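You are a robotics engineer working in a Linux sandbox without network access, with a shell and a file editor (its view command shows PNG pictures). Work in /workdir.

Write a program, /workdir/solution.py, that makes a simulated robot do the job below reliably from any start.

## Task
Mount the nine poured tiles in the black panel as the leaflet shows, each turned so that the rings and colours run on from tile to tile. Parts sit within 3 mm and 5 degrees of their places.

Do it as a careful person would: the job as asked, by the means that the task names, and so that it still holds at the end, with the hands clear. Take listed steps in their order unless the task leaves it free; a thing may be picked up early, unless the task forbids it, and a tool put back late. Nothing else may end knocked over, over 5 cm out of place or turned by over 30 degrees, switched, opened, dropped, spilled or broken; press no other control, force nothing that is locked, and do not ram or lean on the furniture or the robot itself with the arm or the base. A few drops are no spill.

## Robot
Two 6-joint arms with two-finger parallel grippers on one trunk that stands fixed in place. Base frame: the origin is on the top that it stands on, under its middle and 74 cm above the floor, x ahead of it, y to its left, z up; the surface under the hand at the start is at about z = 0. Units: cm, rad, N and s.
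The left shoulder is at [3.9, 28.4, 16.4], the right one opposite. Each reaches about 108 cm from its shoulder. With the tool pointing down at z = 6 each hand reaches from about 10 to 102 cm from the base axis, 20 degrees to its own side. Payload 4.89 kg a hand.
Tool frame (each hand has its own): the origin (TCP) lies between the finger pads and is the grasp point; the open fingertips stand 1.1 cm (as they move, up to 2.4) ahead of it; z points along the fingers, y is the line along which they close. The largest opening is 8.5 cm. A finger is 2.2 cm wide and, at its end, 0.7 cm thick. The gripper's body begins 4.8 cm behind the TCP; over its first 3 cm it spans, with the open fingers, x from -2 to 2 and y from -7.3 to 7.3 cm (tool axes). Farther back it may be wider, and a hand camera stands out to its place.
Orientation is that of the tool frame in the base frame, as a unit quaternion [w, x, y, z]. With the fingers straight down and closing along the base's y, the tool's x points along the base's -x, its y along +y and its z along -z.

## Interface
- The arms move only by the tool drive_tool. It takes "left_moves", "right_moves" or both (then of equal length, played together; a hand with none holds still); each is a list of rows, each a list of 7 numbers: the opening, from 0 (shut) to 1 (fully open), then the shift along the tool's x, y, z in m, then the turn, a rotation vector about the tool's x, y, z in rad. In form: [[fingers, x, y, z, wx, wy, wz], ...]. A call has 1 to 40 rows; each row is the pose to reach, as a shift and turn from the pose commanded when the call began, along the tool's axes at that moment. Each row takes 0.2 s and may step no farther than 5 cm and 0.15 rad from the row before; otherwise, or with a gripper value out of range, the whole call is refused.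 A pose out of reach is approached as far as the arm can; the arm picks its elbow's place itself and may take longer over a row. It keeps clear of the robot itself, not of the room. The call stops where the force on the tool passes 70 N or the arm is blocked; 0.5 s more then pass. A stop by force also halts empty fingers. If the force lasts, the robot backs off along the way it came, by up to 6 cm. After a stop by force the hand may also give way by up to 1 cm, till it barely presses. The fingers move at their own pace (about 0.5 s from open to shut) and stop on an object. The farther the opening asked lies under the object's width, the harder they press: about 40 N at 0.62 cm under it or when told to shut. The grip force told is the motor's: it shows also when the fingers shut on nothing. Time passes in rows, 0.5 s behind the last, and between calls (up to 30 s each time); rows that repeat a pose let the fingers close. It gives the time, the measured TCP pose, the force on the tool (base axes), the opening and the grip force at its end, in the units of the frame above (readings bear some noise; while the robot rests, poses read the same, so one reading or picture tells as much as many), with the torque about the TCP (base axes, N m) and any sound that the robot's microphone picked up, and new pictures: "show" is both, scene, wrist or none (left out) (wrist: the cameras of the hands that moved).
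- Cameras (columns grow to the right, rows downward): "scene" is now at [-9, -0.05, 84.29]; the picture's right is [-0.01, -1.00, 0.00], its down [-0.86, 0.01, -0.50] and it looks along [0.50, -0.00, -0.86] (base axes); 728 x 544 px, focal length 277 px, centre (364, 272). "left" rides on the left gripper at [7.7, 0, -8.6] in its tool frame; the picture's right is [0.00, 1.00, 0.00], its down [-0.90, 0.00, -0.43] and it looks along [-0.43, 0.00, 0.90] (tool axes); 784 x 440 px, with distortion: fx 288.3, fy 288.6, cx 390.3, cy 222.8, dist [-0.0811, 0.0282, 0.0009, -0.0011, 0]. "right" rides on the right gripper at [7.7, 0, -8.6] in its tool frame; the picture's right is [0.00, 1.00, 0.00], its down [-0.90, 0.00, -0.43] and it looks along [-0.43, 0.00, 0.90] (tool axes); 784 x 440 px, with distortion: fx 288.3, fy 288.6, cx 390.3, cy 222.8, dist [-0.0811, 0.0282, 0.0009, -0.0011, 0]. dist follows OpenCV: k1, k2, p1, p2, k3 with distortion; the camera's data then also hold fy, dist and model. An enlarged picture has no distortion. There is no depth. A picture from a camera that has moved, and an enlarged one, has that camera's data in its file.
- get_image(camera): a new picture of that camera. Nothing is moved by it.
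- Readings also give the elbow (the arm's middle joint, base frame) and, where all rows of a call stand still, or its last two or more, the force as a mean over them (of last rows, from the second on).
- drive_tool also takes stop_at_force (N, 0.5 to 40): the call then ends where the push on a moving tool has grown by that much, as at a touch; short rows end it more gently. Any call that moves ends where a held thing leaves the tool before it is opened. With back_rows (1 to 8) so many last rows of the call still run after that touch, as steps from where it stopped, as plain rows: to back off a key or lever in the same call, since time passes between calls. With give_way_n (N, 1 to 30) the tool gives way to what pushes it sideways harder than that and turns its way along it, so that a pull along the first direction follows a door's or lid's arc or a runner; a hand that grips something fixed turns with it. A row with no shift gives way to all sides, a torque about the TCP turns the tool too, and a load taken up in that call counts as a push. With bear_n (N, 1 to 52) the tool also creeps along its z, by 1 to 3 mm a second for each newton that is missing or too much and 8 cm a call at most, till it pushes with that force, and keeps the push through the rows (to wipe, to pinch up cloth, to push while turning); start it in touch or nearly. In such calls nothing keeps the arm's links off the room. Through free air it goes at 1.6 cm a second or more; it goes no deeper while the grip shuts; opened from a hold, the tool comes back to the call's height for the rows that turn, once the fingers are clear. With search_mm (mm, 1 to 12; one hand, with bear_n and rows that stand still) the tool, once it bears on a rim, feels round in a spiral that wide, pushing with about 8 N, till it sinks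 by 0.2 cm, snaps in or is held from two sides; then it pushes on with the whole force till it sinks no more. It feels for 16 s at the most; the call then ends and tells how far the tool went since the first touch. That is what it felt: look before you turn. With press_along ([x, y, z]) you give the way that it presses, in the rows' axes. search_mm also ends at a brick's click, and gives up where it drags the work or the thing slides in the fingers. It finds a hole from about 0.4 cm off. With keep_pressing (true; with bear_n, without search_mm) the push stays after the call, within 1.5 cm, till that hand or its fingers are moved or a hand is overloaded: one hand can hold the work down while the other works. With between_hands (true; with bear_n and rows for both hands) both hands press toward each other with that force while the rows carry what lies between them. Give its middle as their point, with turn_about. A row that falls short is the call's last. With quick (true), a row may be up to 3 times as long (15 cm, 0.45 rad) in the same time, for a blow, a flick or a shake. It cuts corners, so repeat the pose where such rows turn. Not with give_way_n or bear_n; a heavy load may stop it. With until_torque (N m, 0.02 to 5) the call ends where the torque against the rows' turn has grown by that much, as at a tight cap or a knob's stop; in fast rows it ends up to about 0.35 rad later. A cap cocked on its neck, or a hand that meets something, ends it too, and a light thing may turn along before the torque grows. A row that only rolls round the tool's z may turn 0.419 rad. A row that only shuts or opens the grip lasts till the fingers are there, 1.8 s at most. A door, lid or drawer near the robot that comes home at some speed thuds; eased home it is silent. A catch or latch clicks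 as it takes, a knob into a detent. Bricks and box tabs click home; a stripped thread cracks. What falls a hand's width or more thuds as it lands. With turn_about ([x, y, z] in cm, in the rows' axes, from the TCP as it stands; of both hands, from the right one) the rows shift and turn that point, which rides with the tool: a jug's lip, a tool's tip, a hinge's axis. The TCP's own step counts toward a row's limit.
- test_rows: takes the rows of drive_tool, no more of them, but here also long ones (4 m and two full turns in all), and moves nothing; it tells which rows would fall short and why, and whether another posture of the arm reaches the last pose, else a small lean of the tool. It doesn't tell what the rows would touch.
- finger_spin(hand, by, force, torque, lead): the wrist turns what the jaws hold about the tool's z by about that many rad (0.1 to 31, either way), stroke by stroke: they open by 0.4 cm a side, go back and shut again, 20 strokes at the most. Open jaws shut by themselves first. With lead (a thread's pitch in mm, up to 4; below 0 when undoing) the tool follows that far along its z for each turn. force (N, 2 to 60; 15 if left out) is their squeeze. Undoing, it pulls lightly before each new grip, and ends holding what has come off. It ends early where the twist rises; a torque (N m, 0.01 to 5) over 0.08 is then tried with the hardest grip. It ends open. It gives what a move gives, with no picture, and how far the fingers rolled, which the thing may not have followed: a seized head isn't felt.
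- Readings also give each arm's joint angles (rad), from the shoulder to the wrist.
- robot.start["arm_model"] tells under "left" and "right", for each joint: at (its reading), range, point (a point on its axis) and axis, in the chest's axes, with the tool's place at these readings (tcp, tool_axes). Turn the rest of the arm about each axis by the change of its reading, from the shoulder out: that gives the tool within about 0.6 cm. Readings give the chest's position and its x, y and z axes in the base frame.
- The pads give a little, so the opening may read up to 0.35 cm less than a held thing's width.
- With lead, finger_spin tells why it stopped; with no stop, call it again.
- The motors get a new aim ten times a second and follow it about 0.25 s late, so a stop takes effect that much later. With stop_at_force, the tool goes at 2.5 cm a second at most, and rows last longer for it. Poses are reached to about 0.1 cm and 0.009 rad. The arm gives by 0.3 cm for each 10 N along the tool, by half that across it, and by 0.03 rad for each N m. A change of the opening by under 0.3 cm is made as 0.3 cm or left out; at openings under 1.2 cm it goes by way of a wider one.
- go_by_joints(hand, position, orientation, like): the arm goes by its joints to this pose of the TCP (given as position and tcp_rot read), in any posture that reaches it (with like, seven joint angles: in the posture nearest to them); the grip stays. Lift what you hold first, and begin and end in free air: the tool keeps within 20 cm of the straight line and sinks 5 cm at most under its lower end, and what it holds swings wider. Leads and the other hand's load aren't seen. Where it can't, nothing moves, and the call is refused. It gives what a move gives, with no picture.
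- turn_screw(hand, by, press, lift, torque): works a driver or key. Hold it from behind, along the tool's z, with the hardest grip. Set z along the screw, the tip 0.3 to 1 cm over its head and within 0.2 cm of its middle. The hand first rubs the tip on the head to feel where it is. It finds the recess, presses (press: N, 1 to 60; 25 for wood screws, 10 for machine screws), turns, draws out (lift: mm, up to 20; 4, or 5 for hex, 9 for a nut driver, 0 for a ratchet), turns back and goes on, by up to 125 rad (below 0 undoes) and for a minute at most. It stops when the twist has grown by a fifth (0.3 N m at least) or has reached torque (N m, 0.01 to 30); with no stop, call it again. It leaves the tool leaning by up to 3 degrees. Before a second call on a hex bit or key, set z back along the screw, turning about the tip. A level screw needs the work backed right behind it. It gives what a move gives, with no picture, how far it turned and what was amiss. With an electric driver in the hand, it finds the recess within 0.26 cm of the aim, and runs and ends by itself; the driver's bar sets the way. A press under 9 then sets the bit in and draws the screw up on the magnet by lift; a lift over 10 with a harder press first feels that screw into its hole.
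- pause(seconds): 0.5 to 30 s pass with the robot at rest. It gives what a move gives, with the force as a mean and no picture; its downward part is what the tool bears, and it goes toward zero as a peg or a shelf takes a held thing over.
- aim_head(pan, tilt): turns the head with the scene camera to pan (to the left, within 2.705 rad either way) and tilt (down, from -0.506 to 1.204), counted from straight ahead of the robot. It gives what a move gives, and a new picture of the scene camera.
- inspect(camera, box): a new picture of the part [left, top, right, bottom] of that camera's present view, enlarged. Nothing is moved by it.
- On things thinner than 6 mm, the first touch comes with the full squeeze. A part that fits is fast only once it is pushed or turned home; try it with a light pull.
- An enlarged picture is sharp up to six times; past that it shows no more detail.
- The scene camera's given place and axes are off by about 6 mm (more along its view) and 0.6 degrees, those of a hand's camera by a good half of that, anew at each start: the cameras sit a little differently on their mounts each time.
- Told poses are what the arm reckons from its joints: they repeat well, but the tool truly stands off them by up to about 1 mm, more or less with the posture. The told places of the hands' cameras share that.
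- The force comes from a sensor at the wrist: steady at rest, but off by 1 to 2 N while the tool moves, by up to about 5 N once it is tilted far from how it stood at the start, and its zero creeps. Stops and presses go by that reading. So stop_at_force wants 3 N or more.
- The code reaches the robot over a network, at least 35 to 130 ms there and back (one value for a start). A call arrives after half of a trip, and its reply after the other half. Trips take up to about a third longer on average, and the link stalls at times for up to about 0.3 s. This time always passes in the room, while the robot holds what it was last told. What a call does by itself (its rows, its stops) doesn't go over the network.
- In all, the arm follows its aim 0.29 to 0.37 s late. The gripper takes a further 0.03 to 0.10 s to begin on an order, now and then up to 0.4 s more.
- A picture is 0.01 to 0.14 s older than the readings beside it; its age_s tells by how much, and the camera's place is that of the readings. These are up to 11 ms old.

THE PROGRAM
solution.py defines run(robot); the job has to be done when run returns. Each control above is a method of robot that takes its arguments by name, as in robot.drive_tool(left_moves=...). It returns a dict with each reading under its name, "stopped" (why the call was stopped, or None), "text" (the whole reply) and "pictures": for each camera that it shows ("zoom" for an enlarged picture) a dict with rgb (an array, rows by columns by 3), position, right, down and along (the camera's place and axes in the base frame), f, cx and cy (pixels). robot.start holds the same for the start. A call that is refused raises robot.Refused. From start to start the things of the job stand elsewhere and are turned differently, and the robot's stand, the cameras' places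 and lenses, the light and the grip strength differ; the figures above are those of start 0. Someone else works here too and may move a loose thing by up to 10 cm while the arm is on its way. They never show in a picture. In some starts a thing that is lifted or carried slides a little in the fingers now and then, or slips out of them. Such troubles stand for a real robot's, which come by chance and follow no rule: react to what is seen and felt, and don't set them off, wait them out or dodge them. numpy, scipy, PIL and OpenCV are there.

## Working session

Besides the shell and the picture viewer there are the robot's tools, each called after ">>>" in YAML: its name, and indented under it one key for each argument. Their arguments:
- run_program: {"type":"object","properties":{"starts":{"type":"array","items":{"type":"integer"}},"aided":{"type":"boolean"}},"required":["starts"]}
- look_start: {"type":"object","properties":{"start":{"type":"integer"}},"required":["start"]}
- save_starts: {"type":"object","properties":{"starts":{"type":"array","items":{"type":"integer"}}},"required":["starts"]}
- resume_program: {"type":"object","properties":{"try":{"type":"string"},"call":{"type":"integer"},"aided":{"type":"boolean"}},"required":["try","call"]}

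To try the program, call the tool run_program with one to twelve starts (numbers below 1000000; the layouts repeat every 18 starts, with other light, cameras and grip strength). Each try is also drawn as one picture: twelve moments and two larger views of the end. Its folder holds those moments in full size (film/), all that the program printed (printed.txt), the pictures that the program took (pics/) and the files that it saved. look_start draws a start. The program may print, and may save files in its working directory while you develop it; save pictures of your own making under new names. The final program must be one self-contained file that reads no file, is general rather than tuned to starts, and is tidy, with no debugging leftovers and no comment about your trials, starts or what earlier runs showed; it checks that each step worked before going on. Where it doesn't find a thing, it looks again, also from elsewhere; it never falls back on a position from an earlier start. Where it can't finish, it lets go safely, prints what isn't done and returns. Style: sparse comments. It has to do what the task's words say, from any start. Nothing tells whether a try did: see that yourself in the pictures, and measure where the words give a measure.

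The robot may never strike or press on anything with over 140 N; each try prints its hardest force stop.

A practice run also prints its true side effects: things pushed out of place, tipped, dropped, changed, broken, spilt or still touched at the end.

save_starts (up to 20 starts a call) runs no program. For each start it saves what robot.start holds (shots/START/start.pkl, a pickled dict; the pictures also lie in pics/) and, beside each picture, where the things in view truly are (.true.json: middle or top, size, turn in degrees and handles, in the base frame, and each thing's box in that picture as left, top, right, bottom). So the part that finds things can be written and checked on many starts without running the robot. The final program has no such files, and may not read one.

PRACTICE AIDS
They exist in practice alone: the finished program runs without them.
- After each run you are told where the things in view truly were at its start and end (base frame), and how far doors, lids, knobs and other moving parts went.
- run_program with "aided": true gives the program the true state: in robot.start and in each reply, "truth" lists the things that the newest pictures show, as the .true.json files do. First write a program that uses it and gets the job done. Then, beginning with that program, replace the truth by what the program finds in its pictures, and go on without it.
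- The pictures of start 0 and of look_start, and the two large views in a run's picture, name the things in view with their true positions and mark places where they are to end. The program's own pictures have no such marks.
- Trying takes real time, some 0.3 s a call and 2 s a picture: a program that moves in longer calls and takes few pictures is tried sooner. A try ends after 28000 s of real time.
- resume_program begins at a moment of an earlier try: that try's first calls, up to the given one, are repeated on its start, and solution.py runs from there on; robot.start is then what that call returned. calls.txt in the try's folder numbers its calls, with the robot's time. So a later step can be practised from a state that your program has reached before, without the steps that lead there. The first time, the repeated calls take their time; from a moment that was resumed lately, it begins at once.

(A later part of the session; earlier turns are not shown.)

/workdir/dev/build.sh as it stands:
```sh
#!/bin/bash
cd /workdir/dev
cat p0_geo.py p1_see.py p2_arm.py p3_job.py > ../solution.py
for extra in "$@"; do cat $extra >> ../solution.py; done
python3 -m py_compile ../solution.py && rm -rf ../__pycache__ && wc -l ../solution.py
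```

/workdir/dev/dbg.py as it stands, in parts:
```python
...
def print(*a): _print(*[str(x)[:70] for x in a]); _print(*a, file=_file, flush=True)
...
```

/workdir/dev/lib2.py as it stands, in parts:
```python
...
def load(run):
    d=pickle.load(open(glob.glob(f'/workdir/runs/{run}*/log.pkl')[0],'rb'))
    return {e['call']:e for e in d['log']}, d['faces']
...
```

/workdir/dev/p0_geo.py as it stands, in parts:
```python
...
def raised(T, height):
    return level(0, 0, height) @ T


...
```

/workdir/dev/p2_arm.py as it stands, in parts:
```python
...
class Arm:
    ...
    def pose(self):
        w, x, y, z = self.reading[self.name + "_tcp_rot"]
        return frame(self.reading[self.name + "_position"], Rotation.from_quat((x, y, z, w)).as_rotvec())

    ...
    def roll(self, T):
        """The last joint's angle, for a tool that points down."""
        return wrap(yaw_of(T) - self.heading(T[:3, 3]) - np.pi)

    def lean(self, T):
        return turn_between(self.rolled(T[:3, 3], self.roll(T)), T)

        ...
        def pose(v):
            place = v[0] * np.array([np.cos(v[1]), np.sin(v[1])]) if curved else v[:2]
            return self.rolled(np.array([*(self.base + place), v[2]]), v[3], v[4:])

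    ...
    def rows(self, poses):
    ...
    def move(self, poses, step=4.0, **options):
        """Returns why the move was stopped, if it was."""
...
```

```bash
cd /workdir/dev; cat p3_job.py
```

```text
# ---------------------------------------------------------------- the job

Grasp = collections.namedtuple("Grasp", "pose opening room cost")


class Job:
    def __init__(self, robot):
        self.robot = robot
        self.arms = [Arm(robot, "left"), Arm(robot, "right")]
        self.arm = None
        self.leaflet = self.faces = self.panel = self.board = None
        self.loose, self.seated, self.faceless = {}, set(), set()
        self.carried = self.held = None
        self.blind = []

    # ------------------------------------------------------------ what is where

    def tile_boxes(self, but=None):
        poses = {**self.loose, **{name: seat(self.panel, name) for name in self.seated}}
        return [tile_box(T) for name, T in poses.items() if name != but]

    def tall_things(self):
        return [leaflet_box(self.leaflet).grown(1.2), *POST]

    def obstacles(self, but=None):
        return self.tile_boxes(but) + [panel_box(self.panel)] + [box.grown(0.3) for box in self.tall_things()]

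    def obstacles_near(self, T, but):
        return [box for box in self.obstacles(but) if box.gap(T[:3, 3]) < 14]

    def travel_z(self):
        return max([TRAVEL_Z] + [T[2, 3] + 4.7 for T in self.loose.values()])

    def hub(self, z):
        return np.array([*self.panel[:2, 3], z])

    def forget(self, name):
        self.seated.discard(name)
        self.loose.pop(name, None)

    def note(self, name, T):
        self.forget(name)
        if misplacement(seat(self.panel, name), T) < 0.28 and name not in self.faceless:
            self.seated.add(name)
        else:
            self.loose[name] = T

    # ------------------------------------------------------------ looking

    def scene_view(self, points, pan):
        whole = View(self.robot.aim_head(pan=pan, tilt=1.0)["pictures"]["scene"])
        return View(self.robot.inspect(camera="scene", box=whole.box_round(points))["pictures"]["zoom"])

    def hand_view(self, box):
        arm = self.arm
        picture = self.robot.inspect(camera=arm.name, box=box)["pictures"]["zoom"]
        hand = [part.grown(0.2) for part in hand_boxes(arm.pose, arm.width)]
        return View(picture, arm.mount_error, arm.balance, hand + POST)

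    def survey(self):
        """Finds all things with the head's camera, the arms out of its way."""
        self.use(None)
        self.loose, panel_seen = {}, False
        near, far, right, left = TABLE
        for pan, area in ((0.0, TABLE), (0.25, (near, far, -25, left + 10)), (-0.25, (near, far, right - 10, 25))):
            view = self.scene_view(ground(area, 0, 5).reshape(-1, 3), pan)
            if self.faces is None:
                self.read_leaflet(view, pan)
            if not panel_seen:
                panel_seen = self.find_panel(view, area)
                if panel_seen:
                    self.board = board_colour(view, self.panel)
                    self.review(pan)
            if self.faces is None or not panel_seen:
                continue
            missing = {name: face for name, face in self.faces.items() if name not in {*self.seated, *self.loose}}
            found = find_tiles(view, missing, area, (0.5, 0.5, 0.3, 0.05, 0.05, 0.2))
            self.loose.update({name: T for name, (T, _) in found.items()})
            if len(found) == len(missing):
                break
        if self.faces is None or not panel_seen:
            raise Trouble("the leaflet or the panel is not to be seen")
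        self.faceless = set(CELLS) - {*self.seated, *self.loose}

    def read_leaflet(self, view, pan):
        self.leaflet = find_leaflet(view)
        if self.leaflet is not None:
            close = self.scene_view(apply(plan_frame(self.leaflet), square(1.3 * PLAN_SIDE)), pan)
            self.faces = read_faces(close, self.leaflet)

    def review(self, pan):
        """Makes sure with the head's camera that the mounted tiles are still in their places."""
        view = self.scene_view(apply(self.panel, square(1.4 * PANEL)), pan)
        self.find_panel(view, around(self.panel, 2))
        for name in list(self.seated):
            wanted = seat(self.panel, name)
            T, likeness = fit_face(view, self.faces[name], wanted, FLAT_GIVE)
            if likeness < ALIKE or misplacement(wanted, T) > 0.35:
                self.forget(name)

    def fit_panel(self, view, guess, give, reaches):
        tiles = [*self.loose.values(), *(seat(guess, name) for name in self.seated)]
        return fit_edges(view, panel_edges, guess, give, reaches, [tile_box(T).grown(0.2) for T in tiles])

    def sight_panel(self, view, area, tilt):
        """The panel's pose, if it shows. Of its four like sides, the far one at first counts as its top."""
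        guess = search_panel(view, area, -np.pi / 2 if self.panel is None else yaw_of(self.panel))
        if guess is None:
            return None
        # A rib between mounted tiles can pass for the rim, so their colours have a say.
        guess = max((guess @ level(x, y, 0) for x, y in itertools.product((0, -PITCH, PITCH), repeat=2)),
                    key=lambda T: sum(hue_likeness(view, self.faces[name], seat(T, name)) for name in self.seated))
        T, agree = self.fit_panel(view, guess, (1, 1, 0.5, tilt, tilt, 0.05), (0.7, 0.4, 0.2, 0.1, 0.06))
        return T if agree > 0.62 else None

    def find_panel(self, view, area):
        T = self.sight_panel(view, area, 0.005)
        if T is not None:
            self.panel = T
        return T is not None

    def track_panel(self, view):
        T, agree = self.fit_panel(view, level(*self.panel[:2, 3], PANEL_TOP, yaw_of(self.panel)),
                                  (0.3, 0.3, 0.05, 0.002, 0.002, 0.02), (0.35, 0.15, 0.08))
        if agree > 0.7:
            self.panel = T
        elif not self.find_panel(view, around(self.panel, 12)):
            raise Trouble("the panel is not where it was")

    def calibrate(self):
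        """Learns how the hand's camera truly sits and how it tints, by viewing the panel from four sides."""
        arm, sightings, colours = self.arm, [], []
        for roll, side in ((-2.2, 5), (-0.75, -5), (0.75, 5), (2.2, -5), (1.5, 0), (0, 0), (-1.5, 0)):
            way = self.way_to(arm.rolled(self.hub(LOOK_Z), roll) @ level(-2.6, side, 0))
            if way is None:
                continue
            arm.go(way)
            view = self.hand_view(WIDE_VIEW)
            T = self.sight_panel(view, around(self.panel, 12), 0.01)
            if T is None:
                continue
            colours.append(board_colour(view, T))
            for earlier in itertools.combinations(sightings, 3):
                mount_error, panel, miss = solve_mount([(view.told, T), *earlier])
                if miss < 0.2:
                    arm.mount_error, arm.balance = mount_error, self.board / np.median(colours, axis=0)
                    arm.calibrated, self.panel = True, panel
                    return
            sightings.append((view.told, T))
        raise Trouble(f"the {arm.name} camera's views of the panel do not agree")

    def look_for(self, name, box, reach):
        """Looks with the hand's camera for a tile and its loose neighbours. Returns whether it showed sharply."""
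        view, area = self.hand_view(box), around(self.arm.pose, reach)
        faces = {other: face for other, face in self.faces.items() if other not in self.seated}
        found = find_tiles(view, faces, area, FREE_GIVE)
        self.forget(name)
        sharp = {}
        for other, (T, likeness) in found.items():
            T, agree = fit_tile(view, faces[other], T, self.tile_boxes(but=other))
            sharp[other] = agree > 0.6
            if other == name or likeness > SURE and sharp[other]:
                self.loose[other] = T
                self.faceless.discard(other)
        if name in self.faceless:
            others = [tile.grown(0.2) for tile in self.tile_boxes()] + [leaflet_box(self.leaflet)]
            T, score = find_overturned(view, self.board, area, others)
            if score > 0.7:
                self.loose[name], sharp[name] = T, True
        return sharp.get(name, False)

    def search(self, name):
        """Looks for a lost tile from higher up, with the head, and from all over the table."""
        places = [(x, y) for y in (0, -16, -32, 16, 32) for x in (36, 18)]
        if self.arm is not None:
            places.insert(0, self.arm.pose[:2, 3])
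            self.arm.rise_to(LOOK_Z, step=4.0)
            self.look_for(name, WIDE_VIEW, 18)
        if name not in self.loose:
            self.survey()
        for place, roll in itertools.product(places, (0, 2.0)):
            if name in self.loose:
                return
            point = np.array([*place, LOOK_Z])
            self.use(self.arms_for(point)[0])
            way = self.way_to(self.arm.rolled(point, roll * self.arm.side))
            if way is not None:
                self.arm.go(way)
                self.look_for(name, WIDE_VIEW, 18)
        if name not in self.loose:
            raise Lost(f"the {name} tile is not to be seen")

    # ------------------------------------------------------------ getting about

    def arms_for(self, point):
        return sorted(self.arms, key=lambda arm: max(0, abs(arm.radius(point) - 52) - 24) - 0.1 * (arm is self.arm))

    def use(self, arm):
        """Brings one arm, or none, over the panel and parks the rest."""
        if self.arm not in (None, arm):
            self.arm.rise_to(self.travel_z())
            way = self.way_to(self.arm.rolled(self.hub(LOOK_Z), 0))
            if way is not None:
                self.arm.go(way)
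        for other in self.arms:
            if other is not arm:
                other.park()
        self.arm = arm
        if arm is None:
            return
        if arm.parked:
            arm.unpark(self.hub(LOOK_Z))
            if arm.calibrated:
                self.find_panel(self.hand_view(WIDE_VIEW), around(self.panel, 12))
        if not arm.calibrated:
            self.calibrate()

    def way_to(self, goal, then=()):
        """A way to the goal that keeps off the leaflet and the post, and that the arm can follow and go on from."""
        arm = self.arm
        points = hand_points(max(arm.opening, GRIP_OPENINGS[0]))
        for way in arm.ways(goal, self.hub(max(goal[2, 3], arm.pose[2, 3]))):
            clear = clearance(points, interpolate(arm.pose, way, 3.0, 0.3), self.tall_things()) > 0
            if clear and arm.can_follow(way + list(then)):
                return way
        return None

    def over(self, T):
        return raised(T, max(2.0, self.travel_z() - T[2, 3]))

    # ------------------------------------------------------------ picking

    def release_height(self, name, held):
        """How far above its pocket's floor the tile has to be let go for the hand to stay clear."""
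        tool = seat(self.panel, name) @ inv(held)
        boxes = self.obstacles_near(tool, but=name)
        points = np.vstack([hand_points(TILE), hand_points(RELEASE + 0.2)])
        heights = np.arange(0, 0.4, 0.07)
        return next((h for h in heights if clearance(points, [raised(tool, h)], boxes) > 0.05), POCKET_DEPTH)

    def grasps(self, arm, name):
        """The ways for an arm to take a tile, the plainest and roomiest first."""
        tile = self.loose[name]
        boxes, corners = self.obstacles_near(tile, but=name), apply(tile, square(TILE))
        for styles in GRIP_STYLES:
            found = []
            for (shift, lean), quarter, depth in itertools.product(styles, range(4), GRIP_DEPTHS):
                tips = tile @ level(0, 0, -depth, quarter * np.pi / 2) @ DOWN @ frame((shift, 0, 0), (0, lean, 0))
                pose = tips @ level(0, 0, -tips_ahead(TILE))
                if not arm.may_reach(pose) or any(misplacement(self.over(pose), T) < 2 for T in self.blind):
                    continue
                held = inv(pose) @ tile
                height = self.release_height(name, held)
                direct = height < 0.22 and arm.may_reach(seat(self.panel, name) @ inv(held))
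                cost = 3 * (GRIP_DEPTHS[0] - depth) + 2 * height + 6 * (not direct) + 0.5 * abs(shift)
                cost += 0.1 * abs(arm.roll(pose) - arm.roll(arm.pose)) + max(0, abs(arm.roll(pose)) - 2.7)
                cost += 3 * any(part.hides(apply(self.over(pose), CAMERA), corners).any() for part in POST)
                shut = clearance(hand_points(TILE), [pose], boxes)
                for opening in GRIP_OPENINGS:
                    room = min(shut, clearance(hand_points(opening), [pose, raised(pose, 1.5)], boxes))
                    found.append(Grasp(pose, opening, room, cost + GRIP_OPENINGS[0] - opening + 4 * max(0, 0.4 - room)))
            yield from sorted(found, key=lambda grasp: grasp.cost)

    def plan_pick(self, name, arms, least_room):
        for arm in arms:
            failed = []
            for grasp in self.grasps(arm, name):
                if grasp.room < least_room or any(np.allclose(T[:3, :3], grasp.pose[:3, :3]) for T in failed):
                    continue
                self.use(arm)
                way = self.way_to(self.over(grasp.pose), [grasp.pose])
                if way is not None:
                    return grasp, way
                failed.append(grasp.pose)
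        raise Cramped(f"no hand can get at the {name} tile")

    def approach(self, name):
        """Brings a hand over the tile, and returns the grasp once a look from there has confirmed it."""
        arms, sharp = self.arms_for(self.loose[name][:3, 3]), False
        for looks in range(5):
            grasp, way = self.plan_pick(name, arms, 0.03 if looks else -np.inf)
            near = distance(self.arm.pose, way[-1]) < 2.5 and (len(way) == 1 or looks > 1)
            self.arm.opening = grasp.opening
            self.arm.go(way)
            if near and (sharp or looks > 2):
                return grasp
            sharp = self.look_for(name, NEAR_VIEW, 11)
            if name not in self.loose:
                self.blind.append(self.arm.pose)
                break
            self.note(name, self.loose[name])
            if name in self.seated:
                raise Trouble(f"the {name} tile is in its place already")
            arms.sort(key=lambda arm: arm is not self.arm)
        raise Trouble(f"the {name} tile is not where it was")

    def pick(self, name):
        grasp = self.approach(name)
        arm = self.arm
        arm.go([raised(grasp.pose, 1.2)], step=1.5)
        if arm.move([grasp.pose], step=0.1, stop_at_force=6):
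            raise Trouble(f"the fingers met something at the {name} tile")
        arm.grip()
        self.carried, self.held = name, inv(arm.pose) @ self.loose.pop(name)
        arm.go([self.over(arm.pose)], step=1.0)

    # ------------------------------------------------------------ placing

    def see_held(self, name, view):
        """Measures how the tile sits in the hand."""
        held, score = fit_held(view.relative_to(self.arm.pose), self.faces[name], self.held)
        if score < 0.45 or not self.arm.holding:
            raise Trouble(f"the {name} tile does not show in the hand")
        self.held = held

    def home(self, name):
        """The tool's pose that puts the held tile in its place."""
        return seat(self.panel, name) @ inv(self.held)

    def line_up(self, name, goal):
        """Brings the held tile just over its pocket, going by pictures that show both."""
        arm = self.arm
        for _ in range(5):
            way = self.way_to(goal, [self.home(name)])
            if way is None:
                break
            arm.go(way, step=3.0)
            view = self.hand_view(NEAR_VIEW)
            self.see_held(name, view)
            view.blockers.append(tile_box(arm.pose @ self.held).grown(0.2))
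            self.track_panel(view)
            if self.release_height(name, self.held) > 0.36:
                break
            goal = raised(self.home(name), POCKET_DEPTH + 0.4)
            if misplacement(arm.pose, goal) < 0.25:
                return
            if np.linalg.norm((goal - arm.pose)[:2, 3]) > 0.7:
                arm.rise_to(self.travel_z())
                goal = self.over(goal)
        raise Trouble(f"the {name} tile cannot be lined up with its pocket")

    def place(self, name):
        arm, goal = self.arm, self.over(self.home(name))
        for _ in range(3):
            self.line_up(name, goal)
            home, height = self.home(name), self.release_height(name, self.held)
            arm.go([raised(home, POCKET_DEPTH + 0.2)])
            arm.lower_to(raised(home, height or -0.05), step=0.08)
            if not arm.holding:
                raise Trouble(f"the {name} tile slipped out")
            if arm.pose[2, 3] - home[2, 3] < max(0.25, height + 0.06):
                arm.set_fingers(RELEASE)
                arm.go([self.over(arm.pose)], step=0.7)
                return
            goal = raised(arm.pose, 0.5)
        raise Trouble(f"the {name} tile does not go into its pocket")

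    def check(self, name):
        view = self.hand_view(NEAR_VIEW)
        self.seated.add(name)
        self.track_panel(view)
        T, likeness = fit_face(view, self.faces[name], seat(self.panel, name), (0.5, 0.5, 0.5, 0.1, 0.1, 0.1))
        self.forget(name)
        if likeness > ALIKE:
            self.note(name, fit_tile(view, self.faces[name], T, self.tile_boxes())[0])

    # ------------------------------------------------------------ setting things right

    def free_spots(self):
        """Where a tile's centre could lie beside the panel, the roomiest and nearest places first."""
        beside = grid(np.r_[-30.0:-16:2, 18:31:2], np.arange(-8.0, 9, 2), TILE_HEIGHT / 2 - PANEL_HEIGHT).reshape(-1, 3)
        spots = apply(self.panel, beside)
        room = np.min([box.gap(spots) for box in self.obstacles()], axis=0)
        way = 0.05 * np.abs(beside).sum(axis=1) + 0.01 * np.abs(spots[:, 1] - self.arm.pose[1, 3])
        return [spots[i] for i in np.argsort(way - np.minimum(room, 7)) if room[i] > 4]

    def set_aside(self):
        """Lays the held tile on a free spot."""
        arm = self.arm
        arm.rise_to(self.travel_z())
        for spot in self.free_spots()[:15]:
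            roll = np.clip(arm.roll(arm.pose), -2.5, 2.5)
            goal = arm.rolled(np.array([*spot[:2], self.travel_z()]), roll, arm.lean(arm.pose))
            way = self.way_to(goal, [raised(goal, -5)])
            if way is not None:
                arm.go(way, step=3.0)
                break
        arm.lower_to(raised(arm.pose, 2.5 - arm.pose[2, 3]))
        if arm.holding:
            self.loose[self.carried] = arm.pose @ self.held
        arm.set_fingers(6.0)

    def plan_turning(self, centre):
        """The tool's pose that lays the held tile where the hand can lean to both sides, and the way there."""
        arm, points = self.arm, hand_points(GRIP_OPENINGS[0])
        for spot, roll in itertools.product(self.free_spots(), (np.pi / 2, -np.pi / 2)):
            middle = arm.rolled(spot, roll)
            poses = [middle @ inv(centre), *itertools.chain(*quarter_turns(middle))]
            if (arm.may_reach(middle) and clearance([WRIST], poses, [leaflet_box(self.leaflet)]) > 20
                    and clearance(points, poses, self.obstacles()) > 0.6):
                way = self.way_to(self.over(poses[0]), poses)
                if way is not None:
                    return poses[0], way
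        raise Trouble("there is no room to turn a tile over")

    def turn_up(self, name):
        """Turns a tile that lies on its face over, without letting it fall."""
        self.pick(name)
        arm = self.arm
        centre = max((self.held @ level(0, 0, -TILE_HEIGHT / 2, k * np.pi / 2) @ DOWN for k in range(4)), key=np.trace)
        down, way = self.plan_turning(centre)
        arm.go(way + [raised(down, 1.0)], step=3.0)
        if not arm.lower_to(raised(down, -1.0)) or not arm.holding:
            raise Trouble(f"the {name} tile did not come to rest")
        middle = arm.pose @ centre
        arm.set_fingers(GRIP_OPENINGS[0])
        for take, *swing, leave in quarter_turns(middle):
            arm.go([take])
            arm.grip()
            arm.go(swing, step=1.0)
            arm.lower_to(raised(leave, -0.5))
            arm.set_fingers(GRIP_OPENINGS[0])
        arm.rise_to(self.travel_z())
        self.loose[name] = raised(middle @ DOWN, TILE_HEIGHT / 2)
        self.faceless.discard(name)

    # ------------------------------------------------------------ the whole

    def recover(self):
        """Leaves the hand empty and clear of the table."""
        for _ in range(2):
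            try:
                if self.arm is not None and self.arm.holding:
                    self.set_aside()
                if self.arm is not None:
                    self.arm.rise_to(self.travel_z())
                return
            except Trouble as trouble:
                print(trouble)

    def clear_round(self, T, reach, but):
        """Lays aside the nearest loose tile within reach of a place, if there is one."""
        near = [name for name in self.loose if name != but and distance(self.loose[name], T) < reach]
        if near:
            self.pick(min(near, key=lambda name: distance(self.loose[name], T)))
            self.recover()

    def mount(self, name):
        cramped, self.blind = False, []
        for attempt in range(8):
            try:
                if attempt in (4, 6) and name not in self.seated:
                    self.survey()
                if name not in self.loose and name not in self.seated:
                    self.search(name)
                if name in self.seated:
                    return
                if cramped:
                    self.clear_round(self.loose[name], 9, but=name)
                self.clear_round(seat(self.panel, name), 6, but=name)
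                cramped = False
                if name in self.faceless:
                    self.turn_up(name)
                self.pick(name)
                self.place(name)
                self.check(name)
            except Trouble as trouble:
                print(trouble)
                self.recover()
                cramped = isinstance(trouble, Cramped)
                if isinstance(trouble, Lost):
                    return


def run(robot):
    job = Job(robot)
    try:
        job.survey()
        for _ in range(2):
            for name in CELLS:
                job.mount(name)
            job.survey()
            if len(job.seated) == len(CELLS):
                break
    except Trouble as trouble:
        print(trouble)
    missing = [name for name in CELLS if name not in job.seated]
    print("Not mounted: " + ", ".join(missing) if missing else "All nine tiles are mounted.")
```

```bash
cd /workdir/dev; cat dbg.py drop.py res1.py summ.py lib2.py; ls ../runs | tail -20
```

```text
# ======== debug wrapper (development only)
import pickle, time
np.set_printoptions(precision=2, suppress=True, linewidth=200)
TRUTH, LOG, CLOCK, LIMIT = {}, [], [0.0, 0], 520
def tilt_of(T): return np.arccos(min(1.0, abs(T[2, 2])))
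def _tn(n): return 'white' if n == 'centre' else n
def _true(n):
    t = TRUTH.get(_tn(n))
    return t and level(t['centre'][0], t['centre'][1], t['foot_top_z'][1] if not t.get('tilt',0) else t['centre'][2] + .75, np.radians(t['yaw']))
def _err(T, n, period=360):
    U = _true(n)
    if U is None: return '(%.2f %.2f %.2f yaw %.1f tilt %.1f)' % (*T[:3, 3], np.degrees(yaw_of(T)), np.degrees(tilt_of(T)))
    return 'err(%.2f %.2f %.2f yaw %.1f tilt %.1f/%d)' % (*(T[:3, 3] - U[:3, 3]), wrap(np.degrees(yaw_of(T) - yaw_of(U)), period), np.degrees(tilt_of(T)), TRUTH[_tn(n)].get('tilt', 0))
_print, _file = print, open('debug.txt', 'w')
def say(*a): _print('[%5.0f #%d]' % tuple(CLOCK), *a, file=_file, flush=True)
def print(*a): _print(*[str(x)[:70] for x in a]); _print(*a, file=_file, flush=True)
class _Robot:
    def __init__(self, r):
        self._r, self.start, self.Refused = r, r.start, r.Refused
        for t in r.start.get('truth', ()): TRUTH[t['name'].split()[0] if 'poured' in t['name'] or 'panel' in t['name'] else t['name']] = t
    def __getattr__(self, k):
        f = getattr(self._r, k)
        def call(**kw):
            CLOCK[1] += 1
            if CLOCK[1] > LIMIT: raise RuntimeError('too many calls')
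            try: r = f(**kw)
            except self.Refused as e:
                say('REFUSED', k, str(e)[:200]); raise
            CLOCK[0] = r.get('time_s', CLOCK[0])
            for t in r.get('truth', ()): TRUTH[t['name'].split()[0] if 'poured' in t['name'] or 'panel' in t['name'] else t['name']] = t
            if r.get('stopped') and 'stop_at_force' not in kw or 'thud' in r['text'] or 'sound' in r['text']: say('STOP/SOUND', k, r.get('stopped'), [l for l in r['text'].split('\n') if 'sound' in l or 'thud' in l])
            if k == 'test_rows' and 'fall short' in r['text']: say('  no way:', r['text'][:110].replace('\n', ' '))
            if 'stop_at_force' in kw:
                h = 'left' if 'left_moves' in kw else 'right'
                say('  guarded', str(r['stopped'])[:110], 'z', r[h + '_position'][2], 'F', r[h + '_wrist_force'], 'w', r[h + '_grip_width'])
            return r
        return call
def _after(cls, name, hook):
    f = getattr(cls, name)
    def g(self, *a, **k):
        r = f(self, *a, **k); hook(self, r, *a, **k); return r
    setattr(cls, name, g)
LAST = {}
def _spy(name, keep):
    f = globals()[name]
    def g(*a, **k):
        r = f(*a, **k); LAST[name] = r; keep and keep(r, *a, **k); return r
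    globals()[name] = g
_spy('fit_edges', None); TILEFITS = []; _spy('fit_tile', lambda r, *a: TILEFITS.append(r)); _spy('fit_held', None); FACEFITS = []; _spy('fit_face', lambda r, *a: FACEFITS.append(r)); _spy('find_tiles', None)
_spy('solve_mount', lambda r, s: say('mount', r[0][:3, 3], np.degrees(turn_between(np.eye(4), r[0])), 'miss %.3f' % r[2], _err(r[1], 'mounting', 90)))
def _keep(self, v, *a):
    import copy
    LOG.append(dict(call=CLOCK[1], rgb=cv2.imencode('.png', v.image.astype(np.uint8))[1], view={k: x for k, x in v.__dict__.items() if k not in ('image', 'blurred', 'blockers')},
                    tool=self.arm and self.arm.pose, width=self.arm and self.arm.width, truth=dict(TRUTH), panel=self.panel, loose=dict(self.loose), seated=set(self.seated), held=self.held, leaflet=self.leaflet))
    LAST['job'] = self
_after(Job, 'hand_view', _keep); _after(Job, 'scene_view', _keep)
_after(Job, 'survey', lambda s, r: say('survey', sorted(s.seated), 'panel', _err(s.panel, 'mounting', 90), ' '.join('%s(%.0f,%.0f,%.1f)%.2f' % (n, *T[:3, 3], LAST['find_tiles'].get(n, (0, 0))[1]) for n, T in s.loose.items())))
_after(Job, 'look_for', lambda s, r, n, *a: say('look', n, _err(s.loose[n], n) if n in s.loose else 'SEATED' if n in s.seated else 'NOT FOUND', {m: round(float(l), 2) for m, (T, l) in LAST['find_tiles'].items()}, 'agree %.2f' % next((g for T, g in TILEFITS[::-1] if T is s.loose.get(n)), 0)))
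_after(Job, 'plan_pick', lambda s, r, n, a, room: say('plan', n, s.arm.name, 'open', r[0].opening, 'room %.2f' % r[0].room, 'cost %.2f' % r[0].cost, 'roll %.2f' % s.arm.roll(r[0].pose), 'held', (inv(r[0].pose) @ s.loose[n])[:3, 3], 'lean', s.arm.lean(r[0].pose), 'way', len(r[1])))
_after(Job, 'see_held', lambda s, r, n, v: say('  held', s.held[:3, 3], np.degrees(turn_between(DOWN, s.held @ level(0, 0, 0, -np.round(yaw_of(DOWN @ s.held) / (np.pi / 2)) * np.pi / 2))), 'score %.2f' % LAST['fit_held'][1], _err(s.arm.pose @ s.held, n), 'w', s.arm.width))
_after(Job, 'track_panel', lambda s, r, v: say('  panel', _err(s.panel, 'mounting', 90), 'agree %.2f' % LAST['fit_edges'][1]))
_after(Job, 'check', lambda s, r, n: say('CHECK', n, n in s.seated, 'off', apply(inv(seat(s.panel, n)), TILEFITS[-1][0][:3, 3]), 'mis %.2f' % misplacement(seat(s.panel, n), TILEFITS[-1][0]), 'like %.2f agree %.2f' % (FACEFITS[-1][1] if len(FACEFITS) < 4 else max(f[1] for f in FACEFITS[-3:]), TILEFITS[-1][1]), _err(TILEFITS[-1][0], n)))
_after(Job, 'review', lambda s, r, p: s.seated and say('review', len(s.seated), ' '.join('%.2f/%.2f' % (misplacement(seat(s.panel, n), T), l) for (T, l), n in zip(FACEFITS[-len(s.seated):], list(s.seated))), 'agree %.2f' % LAST['fit_edges'][1]))
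_after(Job, 'calibrate', lambda s, r: say('balance', s.arm.name, s.arm.balance, s.board))
_after(Job, 'set_aside', lambda s, r: say('set aside', s.carried, s.arm.pose[:3, 3]))
_spy('find_overturned', lambda r, *a: say('  overturned', r[0] is not None and r[0][:3, 3], r[0] is not None and round(np.degrees(tilt_of(r[0]))), 'score %.2f' % r[1], [(m, t['centre'], t['tilt']) for m, t in TRUTH.items() if 'poured' in t['name'] and t['tilt'] > 60]))
_after(Job, 'plan_turning', lambda s, r, c: say('turning', s.arm.name, r[0][:3, 3], 'roll %.2f' % s.arm.roll(r[0])))
_after(Job, 'turn_up', lambda s, r, n: say('TURNED', n))
_run = run
def run(robot):
    t = time.process_time()
    try: _run(_Robot(robot))
    finally:
        say('cpu %.0f' % (time.process_time() - t))
        pickle.dump(dict(log=LOG, faces=LAST['job'].faces), open('log.pkl', 'wb'))

# ======== provoked drops (development only)
LIMIT = 800
_DONE, _place = set(), Job.place
def _drop_place(self, name):
    if name not in _DONE:
        _DONE.add(name)
        rng = np.random.default_rng(int(abs(self.robot.start['left_position'][0]) * 100) + len(_DONE))
        arm = self.arm
        for _ in range(20):
            p = np.array([rng.uniform(-12, 12), rng.choice([-1, 1]) * rng.uniform(9, 13), 0])
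            if rng.random() < .5: p = p[[1, 0, 2]]
            if rng.random() < .25: p = np.array([*rng.uniform(-9, 9, 2), 0])
            q = apply(self.panel, p); q[2] = self.travel_z()
            way = self.way_to(arm.rolled(q, np.clip(arm.roll(arm.pose) + rng.uniform(-.8, .8), -2.5, 2.5), arm.lean(arm.pose)))
            if way is not None: break
        arm.go(way, step=3.0); arm.set_fingers(5.6); arm.opening = SQUEEZE
        arm.move([arm.pose] * 2)
        self.robot.inspect(camera=arm.name, box=WIDE_VIEW); t = TRUTH[_tn(name)]
        say('DROPPED', name, p[:2], t['centre'], t['foot_top_z'], 'tilt', t['tilt'])
        raise Trouble('provoked drop')
    _place(self, name)
Job.place = _drop_place

import pickle
np.set_printoptions(precision=2, suppress=True, linewidth=200)
def run(robot):
    if 'arm_model' not in robot.start: robot.start['arm_model'] = pickle.load(open('/workdir/shots/0/start.pkl', 'rb'))['arm_model']
    arm = Arm(robot, 'left'); arm.opening = 6.4
    print(arm.pose[:3, 3], arm.lean(arm.pose), arm.roll(arm.pose), robot.start['left_joint angles'])
    middle = arm.rolled(np.array([29.93, 28.05, 1.4]), np.pi / 2)
    poses = list(itertools.chain(*quarter_turns(middle)))
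    print(robot.test_rows(left_moves=arm.rows(poses))['text'][:300])
    print(robot.test_rows(left_moves=arm.rows(interpolate(arm.pose, poses[:1], 4, .135)))['text'][:300])
    arm.move(poses[:1]); print(poses[0][:3, 3], arm.pose[:3, 3], arm.reading['left_joint angles'], arm.reading['text'][:400])
import sys,glob,re,os
import numpy as np
for d in sorted(sum((glob.glob(f'/workdir/runs/{p}*') for p in sys.argv[1:]),[])):
    f=d+'/debug.txt' if os.path.exists(d+'/debug.txt') else d+'/printed.txt'
    L=open(f).read().split('\n'); print('==',d.split('/')[-1])
    noway=0; shown=0; mins={}
    for l in L:
        show=False
        if not l: continue
        if 'no way' in l: noway+=1; continue
        if not l.startswith('[') or any(k in l for k in ('STOP','REFUSED','NOT FOUND','set aside','review','SEATED','False')): show=True
        if 'guarded stopped' in l: show=True
        m=re.search(r'mount .*miss ([\d.]+)',l)
        if m: mins.setdefault('miss',[]).append(float(m[1])); show=float(m[1])>.1
        m=re.search(r'   panel .*agree ([\d.]+)',l)
        if m: mins.setdefault('pan',[]).append(float(m[1])); show=float(m[1])<.75
        m=re.search(r'   held \[([^\]]*)\] \[([^\]]*)\] score ([\d.]+)',l)
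        if m:
            h=np.array(m[1].split(),float); r=np.array(m[2].split(),float); mins.setdefault('held',[]).append(float(m[3]))
            show=float(m[3])<.72 or abs(h[0])>.25 or abs(h[1])>.12 or not 1.05<h[2]<1.7 or abs(r).max()>2
        m=re.search(r'CHECK.*mis ([\d.]+) like ([\d.]+) agree ([\d.]+)',l)
        if m: mins.setdefault('mis',[]).append(float(m[1])); mins.setdefault('like',[]).append(float(m[2])); show=show or float(m[1])>.16 or float(m[2])<.8 or float(m[3])<.65
        m=re.search(r'look (\w+) err\((\S+) (\S+) (\S+) yaw (\S+) .*agree ([\d.]+)',l)
        if m: show=max(abs(float(m[i])) for i in (2,3,4))>.18 or abs(float(m[5]))>1.5 or float(m[6])<.65
        m=re.search(r'plan .*cost ([\d.]+)',l)
        if m: show=float(m[1])>1.0
        if 'survey' in l:
            ks=[float(x) for x in re.findall(r'\)(\d\.\d\d)',l)]
            if ks: mins.setdefault('surv',[]).append(min(k for k in ks if k>0) if max(ks)>0 else 0)
            show=bool(ks) and (len(ks)!=9 or min(ks)<.8)
        if show:
            shown+=1
            if shown<=14: print('  ',l[:170])
    print('   shown',shown,'noway',noway,{k:(max(v) if k in('miss','mis') else min(v)) for k,v in mins.items()},L[-2][:30])
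import pickle, glob, time, sys
exec(open('/workdir/dev/p0_geo.py').read()+open('/workdir/dev/p1_see.py').read()+open('/workdir/dev/p2_arm.py').read()+open('/workdir/dev/p3_job.py').read(), globals())
np.set_printoptions(precision=2, suppress=True, linewidth=170)
def tilt_of(T): return np.arccos(min(1.0, abs(T[2, 2])))
def load(run):
    d=pickle.load(open(glob.glob(f'/workdir/runs/{run}*/log.pkl')[0],'rb'))
    return {e['call']:e for e in d['log']}, d['faces']
def view_of(e):
    v=View.__new__(View); v.__dict__.update(e['view']); v.image=cv2.imdecode(e['rgb'],1).astype(np.float32); v.blurred={}
    v.blockers=[] if e['tool'] is None else [b.grown(0.2) for b in hand_boxes(e['tool'],e['width'])]
    return v
def tname(n): return 'white' if n=='centre' else n
def true_pose(t,top=0.75): return level(t['centre'][0],t['centre'][1],t['foot_top_z'][1] if not t.get('tilt',0) else t['centre'][2]+top,np.radians(t['yaw']))
def err(T,U,period=360): return '%5.2f %5.2f %5.2f yaw %6.1f tilt %4.1f'%(*(T[:3,3]-U[:3,3]),wrap(np.degrees(yaw_of(T)-yaw_of(U)),period),np.degrees(tilt_of(T)))
def draw(v,T,model,others=(),gamma=1,im=None,k=2):
    if im is None:
        im=(255*(v.image/255)**gamma).astype(np.uint8); im=cv2.resize(im,None,fx=k,fy=k,interpolation=cv2.INTER_CUBIC)
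    ed=model(apply(inv(T),v.eye),1/v.scale(T[:3,3])); ed=ed[v.sees(apply(T,ed[:,:2]),others).all(1)]
    sp,n,sh=find_edges(v,T,ed,2); mid=v.project(apply(T,ed[:,:2].mean(1))); r=((mid-sp)*n).sum(1)
    for m,s,q in zip(mid,sh,r): cv2.circle(im,tuple(((m*k-.5)*8).astype(int).tolist()),12,(0,255,0) if s and abs(q)<1.3 else (255,0,0),-1,cv2.LINE_AA,3)
    return im
def save(ims,cols=2,path='/tmp/m.png'):
    ims=[np.clip(i,0,255).astype(np.uint8) for i in ims]
    h,w=max(i.shape[0] for i in ims),max(i.shape[1] for i in ims)
    ims=[np.pad(i,((0,h-i.shape[0]),(0,w-i.shape[1]),(0,0))) for i in ims]
    while len(ims)%cols: ims.append(np.zeros_like(ims[0]))
    cv2.imwrite(path,np.vstack([np.hstack(ims[i:i+cols]) for i in range(0,len(ims),cols)])[...,::-1])
022_start301
022_start302
023_start204
023_start205
024_start11
025_start1
026_start1
027_start1
027_start11
027_start15
027_start16
027_start204
027_start3
028_start200
028_start201
028_start203
028_start206
028_start207
028_start208
029_start207
```

```bash
cd /workdir/runs/028_start207; sed -n 128,150p calls.txt | cut -c1-220; grep -n -A14 -B3 "turning left" debug.txt | cut -c1-200 | head -60; ls; ls film | head -3
```

```text
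128 238.4 s test_rows
129 238.5 s test_rows
130 243.2 s drive_tool
131 248.0 s drive_tool
132 250.9 s drive_tool
133 252.5 s drive_tool
134 254.0 s drive_tool
135 256.2 s drive_tool
136 257.9 s drive_tool
137 258.9 s drive_tool
138 259.8 s drive_tool
139 260.8 s drive_tool
140 261.7 s drive_tool
141 262.7 s drive_tool
142 263.6 s drive_tool
143 264.6 s drive_tool
144 265.5 s drive_tool
145 266.5 s drive_tool
146 267.4 s drive_tool
147 268.4 s drive_tool
148 269.4 s drive_tool
149 270.3 s drive_tool
150 271.3 s drive_tool
58-[  236 #126]   no way: left hand would fall short: row 14, 15, 20, 21 (row 14: the arm would meet the robot's body; short by 0.4 cm a
59-[  236 #127]   no way: left hand would fall short: row 14, 15, 20, 21 (row 14: the arm would meet the robot's body; short by 0.4 cm a
60-[  236 #128]   no way: left hand would fall short: row 14, 15, 20, 21 (row 14: the arm would meet the robot's body; short by 0.4 cm a
61:[  236 #129] turning left [29.93 28.75  3.48] roll 1.57
62-[  251 #132]   guarded stopped in row 12 (left hand): the force on the tool changed by as much as was asked; the commanded pose now l z 3.62 F [0.3, -0.1, 0.2] w 4.97
63-the left arm did not arrive: None
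64-the left arm did not arrive: None
65-the left arm did not arrive: None
66-the left arm did not arrive: None
67-the left arm did not arrive: None
68-the left arm did not arrive: None
69-the left arm did not arrive: None
70-the left arm did not arrive: None
71-the left arm did not arrive: None
72-the left arm did not arrive: None
73-the left arm did not arrive: None
74-the left arm did not arrive: None
75-the left arm did not arrive: None
--
122-[  383 #222]   no way: left hand would fall short: row 11 (row 11: the arm would meet the robot's body; short by 0.9 cm and 0.559 rad
123-[  383 #223]   no way: left hand would fall short: row 11 (row 11: the arm would meet the robot's body; short by 0.9 cm and 0.559 rad
124-[  383 #224]   no way: left hand would fall short: row 11 (row 11: the arm would meet the robot's body; short by 0.9 cm and 0.559 rad
125:[  383 #225] turning left [29.94 28.65  3.33] roll -1.56
126-[  392 #227]   guarded stopped in row 2 (left hand): the force on the tool changed by as much as was asked; the commanded pose now li z 4.85 F [0.3, 0.2, 2.1] w 4.97
127-[  404 #232]   guarded stopped in row 9 (left hand): the force on the tool changed by as much as was asked; the commanded pose now li z 6.27 F [-0.1, -1.0, 0.4] w 4.99
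128-[  419 #237]   guarded None z 5.78 F [0.1, -0.7, 0.2] w 4.99
129-[  421 #238]   guarded stopped in row 10 (left hand): the force on the tool changed by as much as was asked; the commanded pose now l z 4.99 F [0.1, -0.5, 1.4] w 4.99
130-the left arm did not arrive: None
131-the left arm did not arrive: None
132-the left arm did not arrive: None
133-the left arm did not arrive: None
134-the left arm did not arrive: None
135-the left arm did not arrive: None
136-the left arm did not arrive: None
137-the left arm did not arrive: None
138-the left arm did not arrive: None
139-the left arm did not arrive: None
calls.txt
debug.txt
film
film.png
log.pkl
pics
printed.txt
solution.py
00_0s.png
01_76s.png
02_195s.png
```

```bash
cd /workdir/dev; cat > res1.py <<'EOF'

import pickle
np.set_printoptions(precision=2, suppress=True, linewidth=200)
def run(robot):
    if 'arm_model' not in robot.start: robot.start['arm_model'] = pickle.load(open('/workdir/shots/0/start.pkl', 'rb'))['arm_model']
    arm = Arm(robot, 'left'); arm.opening = 6.4
    print(robot.start['text'][:600])
    print(arm.pose[:3, 3], arm.lean(arm.pose), arm.roll(arm.pose), robot.start['left_joint angles'])
    print(robot.test_rows(left_moves=arm.rows([raised(arm.pose, 4)]))['text'][:400])
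    arm.move([raised(arm.pose, 4)]); print(arm.pose[:3, 3], arm.reading['left_joint angles'], arm.reading['text'][:400])
    print(robot.start['arm_model']['left'])
EOF
./build.sh res1.py; sed -n 40,57p ../runs/028_start207/debug.txt | cut -c1-220; sed -n 75,121p ../runs/028_start207/debug.txt | cut -c1-200 | uniq | head -30
```

```text
1323 ../solution.py
[  233 #106]   guarded None z 3.31 F [-0.2, 0.2, 0.4] w 6.41
[  236 #109]   no way: left hand would fall short: row 9, 10, 15, 16 (row 9: the arm would meet the robot's body; short by 0.9 cm and
[  236 #110]   no way: left hand would fall short: row 16, 17, 22, 23 (row 16: the arm would meet the robot's body; short by 0.9 cm a
[  236 #111]   no way: left hand would fall short: row 16, 17, 22, 23 (row 16: the arm would meet the robot's body; short by 0.9 cm a
[  236 #112]   no way: left hand would fall short: row 16, 17, 22, 23 (row 16: the arm would meet the robot's body; short by 0.9 cm a
[  236 #113]   no way: left hand would fall short: row 16, 17, 22, 23 (row 16: the arm would meet the robot's body; short by 0.9 cm a
[  236 #114]   no way: left hand would fall short: row 18 (row 18: the arm would meet the robot's body; short by 0.3 cm and 0.0 rad; 
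[  236 #115]   no way: left hand would fall short: row 21 (row 21: the arm would meet the robot's body; short by 0.3 cm and 0.0 rad; 
[  236 #116]   no way: left hand would fall short: row 21 (row 21: the arm would meet the robot's body; short by 0.3 cm and 0.0 rad; 
[  236 #117]   no way: left hand would fall short: row 21 (row 21: the arm would meet the robot's body; short by 0.3 cm and 0.0 rad; 
[  236 #118]   no way: left hand would fall short: row 21 (row 21: the arm would meet the robot's body; short by 0.3 cm and 0.0 rad; 
[  236 #119]   no way: left hand would fall short: row 9, 10, 11, 12, 13, 14, 15, 16, 17, 18, 19 (row 9: the arm would meet the robot
[  236 #120]   no way: left hand would fall short: row 16, 17, 18, 19, 20, 21, 22, 23, 24, 25, 26 (row 16: the arm would meet the rob
[  236 #121]   no way: left hand would fall short: row 16, 17, 18, 19, 20, 21, 22, 23, 24, 25, 26 (row 16: the arm would meet the rob
[  236 #122]   no way: left hand would fall short: row 16, 17, 18, 19, 20, 21, 22, 23, 24, 25, 26 (row 16: the arm would meet the rob
[  236 #123]   no way: left hand would fall short: row 16, 17, 18, 19, 20, 21, 22, 23, 24, 25, 26 (row 16: the arm would meet the rob
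[  236 #124]   no way: left hand would fall short: row 11, 12, 17, 18 (row 11: the arm would meet the robot's body; short by 0.4 cm a
[  236 #125]   no way: left hand would fall short: row 14, 15, 20, 21 (row 14: the arm would meet the robot's body; short by 0.4 cm a
the left arm did not arrive: None
[  277 #157] plan purple left open 6.4 room 1.77 cost 0.11 roll 0.42 held [ 0.   -0.    1.24] lean [-0.01  0.01  0.  ] way 7
[  282 #159] look purple err(-0.16 -0.06 -0.02 yaw 0.2 tilt 0.0/0) {'purple': 0.96, 'teal': 0.98} agree 0.94
[  282 #160] plan purple left open 6.4 room 1.84 cost 0.00 roll 0.43 held [-0.    0.    1.24] lean [-0.  0.  0.] way 1
[  290 #163]   guarded None z 3.36 F [0.6, 0.2, 0.7] w 6.43
[  301 #170] DROPPED purple [11.15 -9.43] [21.8, -11.2, 1.4] [0.6, 2.1] tilt 180
provoked drop
[  303 #172] look purple NOT FOUND {} agree 0.00
[  325 #180] review 1 0.06/0.97 agree 0.91
[  341 #184] survey ['centre'] panel err(0.58 0.50 -0.42 yaw -0.1 tilt 0.3/0) red(31,20,1.9)0.00 teal(46,-13,2.1)0.00 orange(29,-10,1.9)0.00 green(28,-23,2.1)0.00 pink(40,31,2.0)0.00 blue(21,32,1.9)0.
[  357 #190]   overturned [ 21.59 -11.26   2.12] 0 score 1.00 [('purple', [21.8, -11.2, 1.4], 180), ('yellow', [29.9, 28.0, 1.4], 180)]
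[  357 #190] look purple err(-0.21 -0.06 -0.03 yaw 179.6 tilt 0.1/180) {'orange': 0.95} agree 0.00
[  357 #191] plan purple left open 6.4 room 0.75 cost 0.10 roll 0.96 held [-0.    0.    1.24] lean [ 0. -0.  0.] way 2
[  369 #193]   overturned [ 21.65 -11.26   2.12] 0 score 0.95 [('purple', [21.8, -11.2, 1.4], 180), ('yellow', [29.9, 28.0, 1.4], 180)]
[  369 #193] look purple err(-0.15 -0.06 -0.03 yaw 179.5 tilt 0.2/180) {'orange': 0.95} agree 0.00
[  369 #194] plan purple left open 6.4 room 0.75 cost 0.00 roll 0.96 held [0.   0.   1.24] lean [-0. -0. -0.] way 1
[  379 #197]   guarded None z 3.35 F [-0.2, 0.3, 0.0] w 6.41
[  383 #200]   no way: left hand would fall short: row 8, 9, 10, 15, 16, 17, 18 (row 8: the arm would meet the robot's body; short by
[  383 #201]   no way: left hand would fall short: row 11, 12, 13, 18, 19, 20, 21 (row 11: the arm would meet the robot's body; short
[  383 #202]   no way: left hand would fall short: row 11, 12, 13, 18, 19, 20, 21 (row 11: the arm would meet the robot's body; short
[  383 #203]   no way: left hand would fall short: row 11, 12, 13, 18, 19, 20, 21 (row 11: the arm would meet the robot's body; short
[  383 #204]   no way: left hand would fall short: row 11, 12, 13, 18, 19, 20, 21 (row 11: the arm would meet the robot's body; short
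[  383 #205]   no way: left hand would fall short: row 18 (row 18: the arm would meet the robot's body; short by 0.2 cm and 0.07 rad;
[  383 #206]   no way: left hand would fall short: row 24 (row 24: the arm would meet the robot's body; short by 0.2 cm and 0.07 rad;
[  383 #207]   no way: left hand would fall short: row 24 (row 24: the arm would meet the robot's body; short by 0.2 cm and 0.07 rad;
[  383 #208]   no way: left hand would fall short: row 24 (row 24: the arm would meet the robot's body; short by 0.2 cm and 0.07 rad;
[  383 #209]   no way: left hand would fall short: row 24 (row 24: the arm would meet the robot's body; short by 0.2 cm and 0.07 rad;
[  383 #210]   no way: left hand would fall short: row 8, 9, 10, 14, 15, 16 (row 8: the arm would meet the robot's body; short by 1.2
[  383 #211]   no way: left hand would fall short: row 11, 12, 13, 17, 18, 19 (row 11: the arm would meet the robot's body; short by 
[  383 #212]   no way: left hand would fall short: row 11, 12, 13, 17, 18, 19 (row 11: the arm would meet the robot's body; short by 
```

>>> resume_program:
  try: "028_start207"
  call: 136
  aided: true

```text
start 207: the program ran to its end; ended at 260 s after 2 calls; force stops 0; side effects: none; picture: runs/030_start207/film.png
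truly, at the start (base frame, cm): mounting panel middle [31.8, 4.7, 1.5], turned -90.0 degrees; blue poured tile middle [20.7, 31.2, 1.4], turned -14.0 degrees; purple poured tile middle [40.5, -22.3, 1.4], turned 63.0 degrees; pink poured tile middle [39.9, 30.4, 1.4], turned -34.0 degrees; teal poured tile middle [45.9, -13.9, 1.4], turned -71.0 degrees; white poured tile middle [16.3, 9.6, 1.1], turned 59.0 degrees; red poured tile middle [31.0, 19.5, 1.4], turned -96.0 degrees; green poured tile middle [27.7, -23.7, 1.4], turned 44.0 degrees; yellow poured tile middle [46.7, 12.8, 1.4], turned -96.0 degrees; orange poured tile middle [28.3, -11.0, 1.4], turned -132.0 degrees; leaflet middle [62.8, 4.0, 13.3], turned -90.0 degrees; tile work board middle [35.1, 4.7, 0.3], turned -90.0 degrees
truly, at the end (base frame, cm): mounting panel middle [31.8, 4.7, 1.5], turned -90.0 degrees; blue poured tile middle [20.7, 31.2, 1.4], turned -14.0 degrees; purple poured tile middle [40.5, -22.3, 1.4], turned 63.0 degrees; pink poured tile middle [39.9, 30.4, 1.4], turned -34.0 degrees; teal poured tile middle [45.9, -13.9, 1.4], turned -71.0 degrees; white poured tile middle [31.9, 4.6, 2.6], turned -90.0 degrees; red poured tile middle [31.0, 19.5, 1.4], turned -96.0 degrees; green poured tile middle [27.7, -23.7, 1.4], turned 44.0 degrees; yellow poured tile middle [29.9, 28.1, 1.4], turned 90.0 degrees; orange poured tile middle [28.3, -11.0, 1.4], turned -132.0 degrees; tile work board middle [35.1, 4.7, 0.3], turned -90.0 degrees; leaflet middle [62.8, 4.0, 13.3], turned -90.0 degrees
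time_s: 257.9
left_position: [29.92, 30.24, 5.34]
left_tcp_rot: [0.282, 0.651, -0.645, 0.283]
left_wrist_force: [0.1, -0.6, -0.3]
left_moment: [0.05, 0.02, 0.01]
left_grip_width: 4.97
left_grasp_force: 29.9
left_joint angles: [-0.822, -0.346, 0.0, 2.724, 1.716, 1.045, 0.574]
left_elbow: [-3.32, 31.0, 56.39]
left hand out of reach, approached as far as the arm can: row 5 (row 5: the arm would meet the robot's body; short by 0.4 cm and 0.07 rad)
right_position: [-28.86, -77.55, 36.77]
right_tcp_rot: [0.001, 0.965, 0.261, 0.002]
right_wrist_force: [0.2, -0.4, 0.4]
right_moment: [0.07, 0.03, 0.01]
[29.92 30.24  5.34] [-0.    0.82  0.  ] 1.5117747856971988 [-0.822, -0.346, 0.0, 2.724, 1.716, 1.045, 0.574]
left hand would fall short: row 1 (row 1: the arm would meet the robot's body; short by 4.0 cm and 0.0 rad; no clear posture reaches the last pose from here; it does with the tool turned by [-0.192, 0.122, -0.14] rad about the base axes)
[29.91 30.25  5.33] [-0.829, -0.349, 0.0, 2.728, 1.714, 1.044, 0.564] time_s: 259.6
left_position: [29.91, 30.25, 5.33]
left_tcp_rot: [0.28, 0.65, -0.646, 0.285]
left_wrist_force: [0.3, -0.2, -0.2]
left_moment: [-0.01, 0.05, -0.02]
left_grip_width: 6.43
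left_grasp_force: 0.0
left_joint angles: [-0.829, -0.349, 0.0, 2.728, 1.714, 1.044, 0.564]
left_elbow: [-3.31, 30.82, 56.29]
left hand out of reach, approached as far as the arm can: row 1 (row 1: the arm would meet 
{'at': [0.10856, -0.04695, 0.0, 1.7928, 1.7462, 1.57062, 0.10804], 'range': [[-2.96706, 2.96706], [-1.65806, 1.95477], [0.0, 0.0], [0.03491, 2.86234], [-1.15192, 4.76475], [-2.96706, 2.96706], [-3.05433, 3.05433]], 'point': [[6.0, 42.0, 0.0], [4.5, 28.28, 0.0], [4.5, 28.28, 0.0], [3.94, 41.52, 42.46], [42.31, 37.34, 35.63], [40.94, 24.71, 35.63], [50.88, 23.63, 25.63]], 'axis': [[0.0, 0.0, -1.0], [0.1084, 0.9941, 0.0], [0.0, 0.0, 0.0], [0.1084, 0.9941, 0.0], [-0.1084, -0.9941, 0.0], [0.9941, -0.1084, 0.0003], [-0.0003, 0.0001, 1.0]], 'slides': [False, False, False, False, False, False, False], 'tcp': [50.89, 23.63, 11.42], 'tool_axes': [[-1.0, 0.0005, -0.0003], [0.0005, 1.0, -0.0001], [0.0003, -0.0001, -1.0]]}
```

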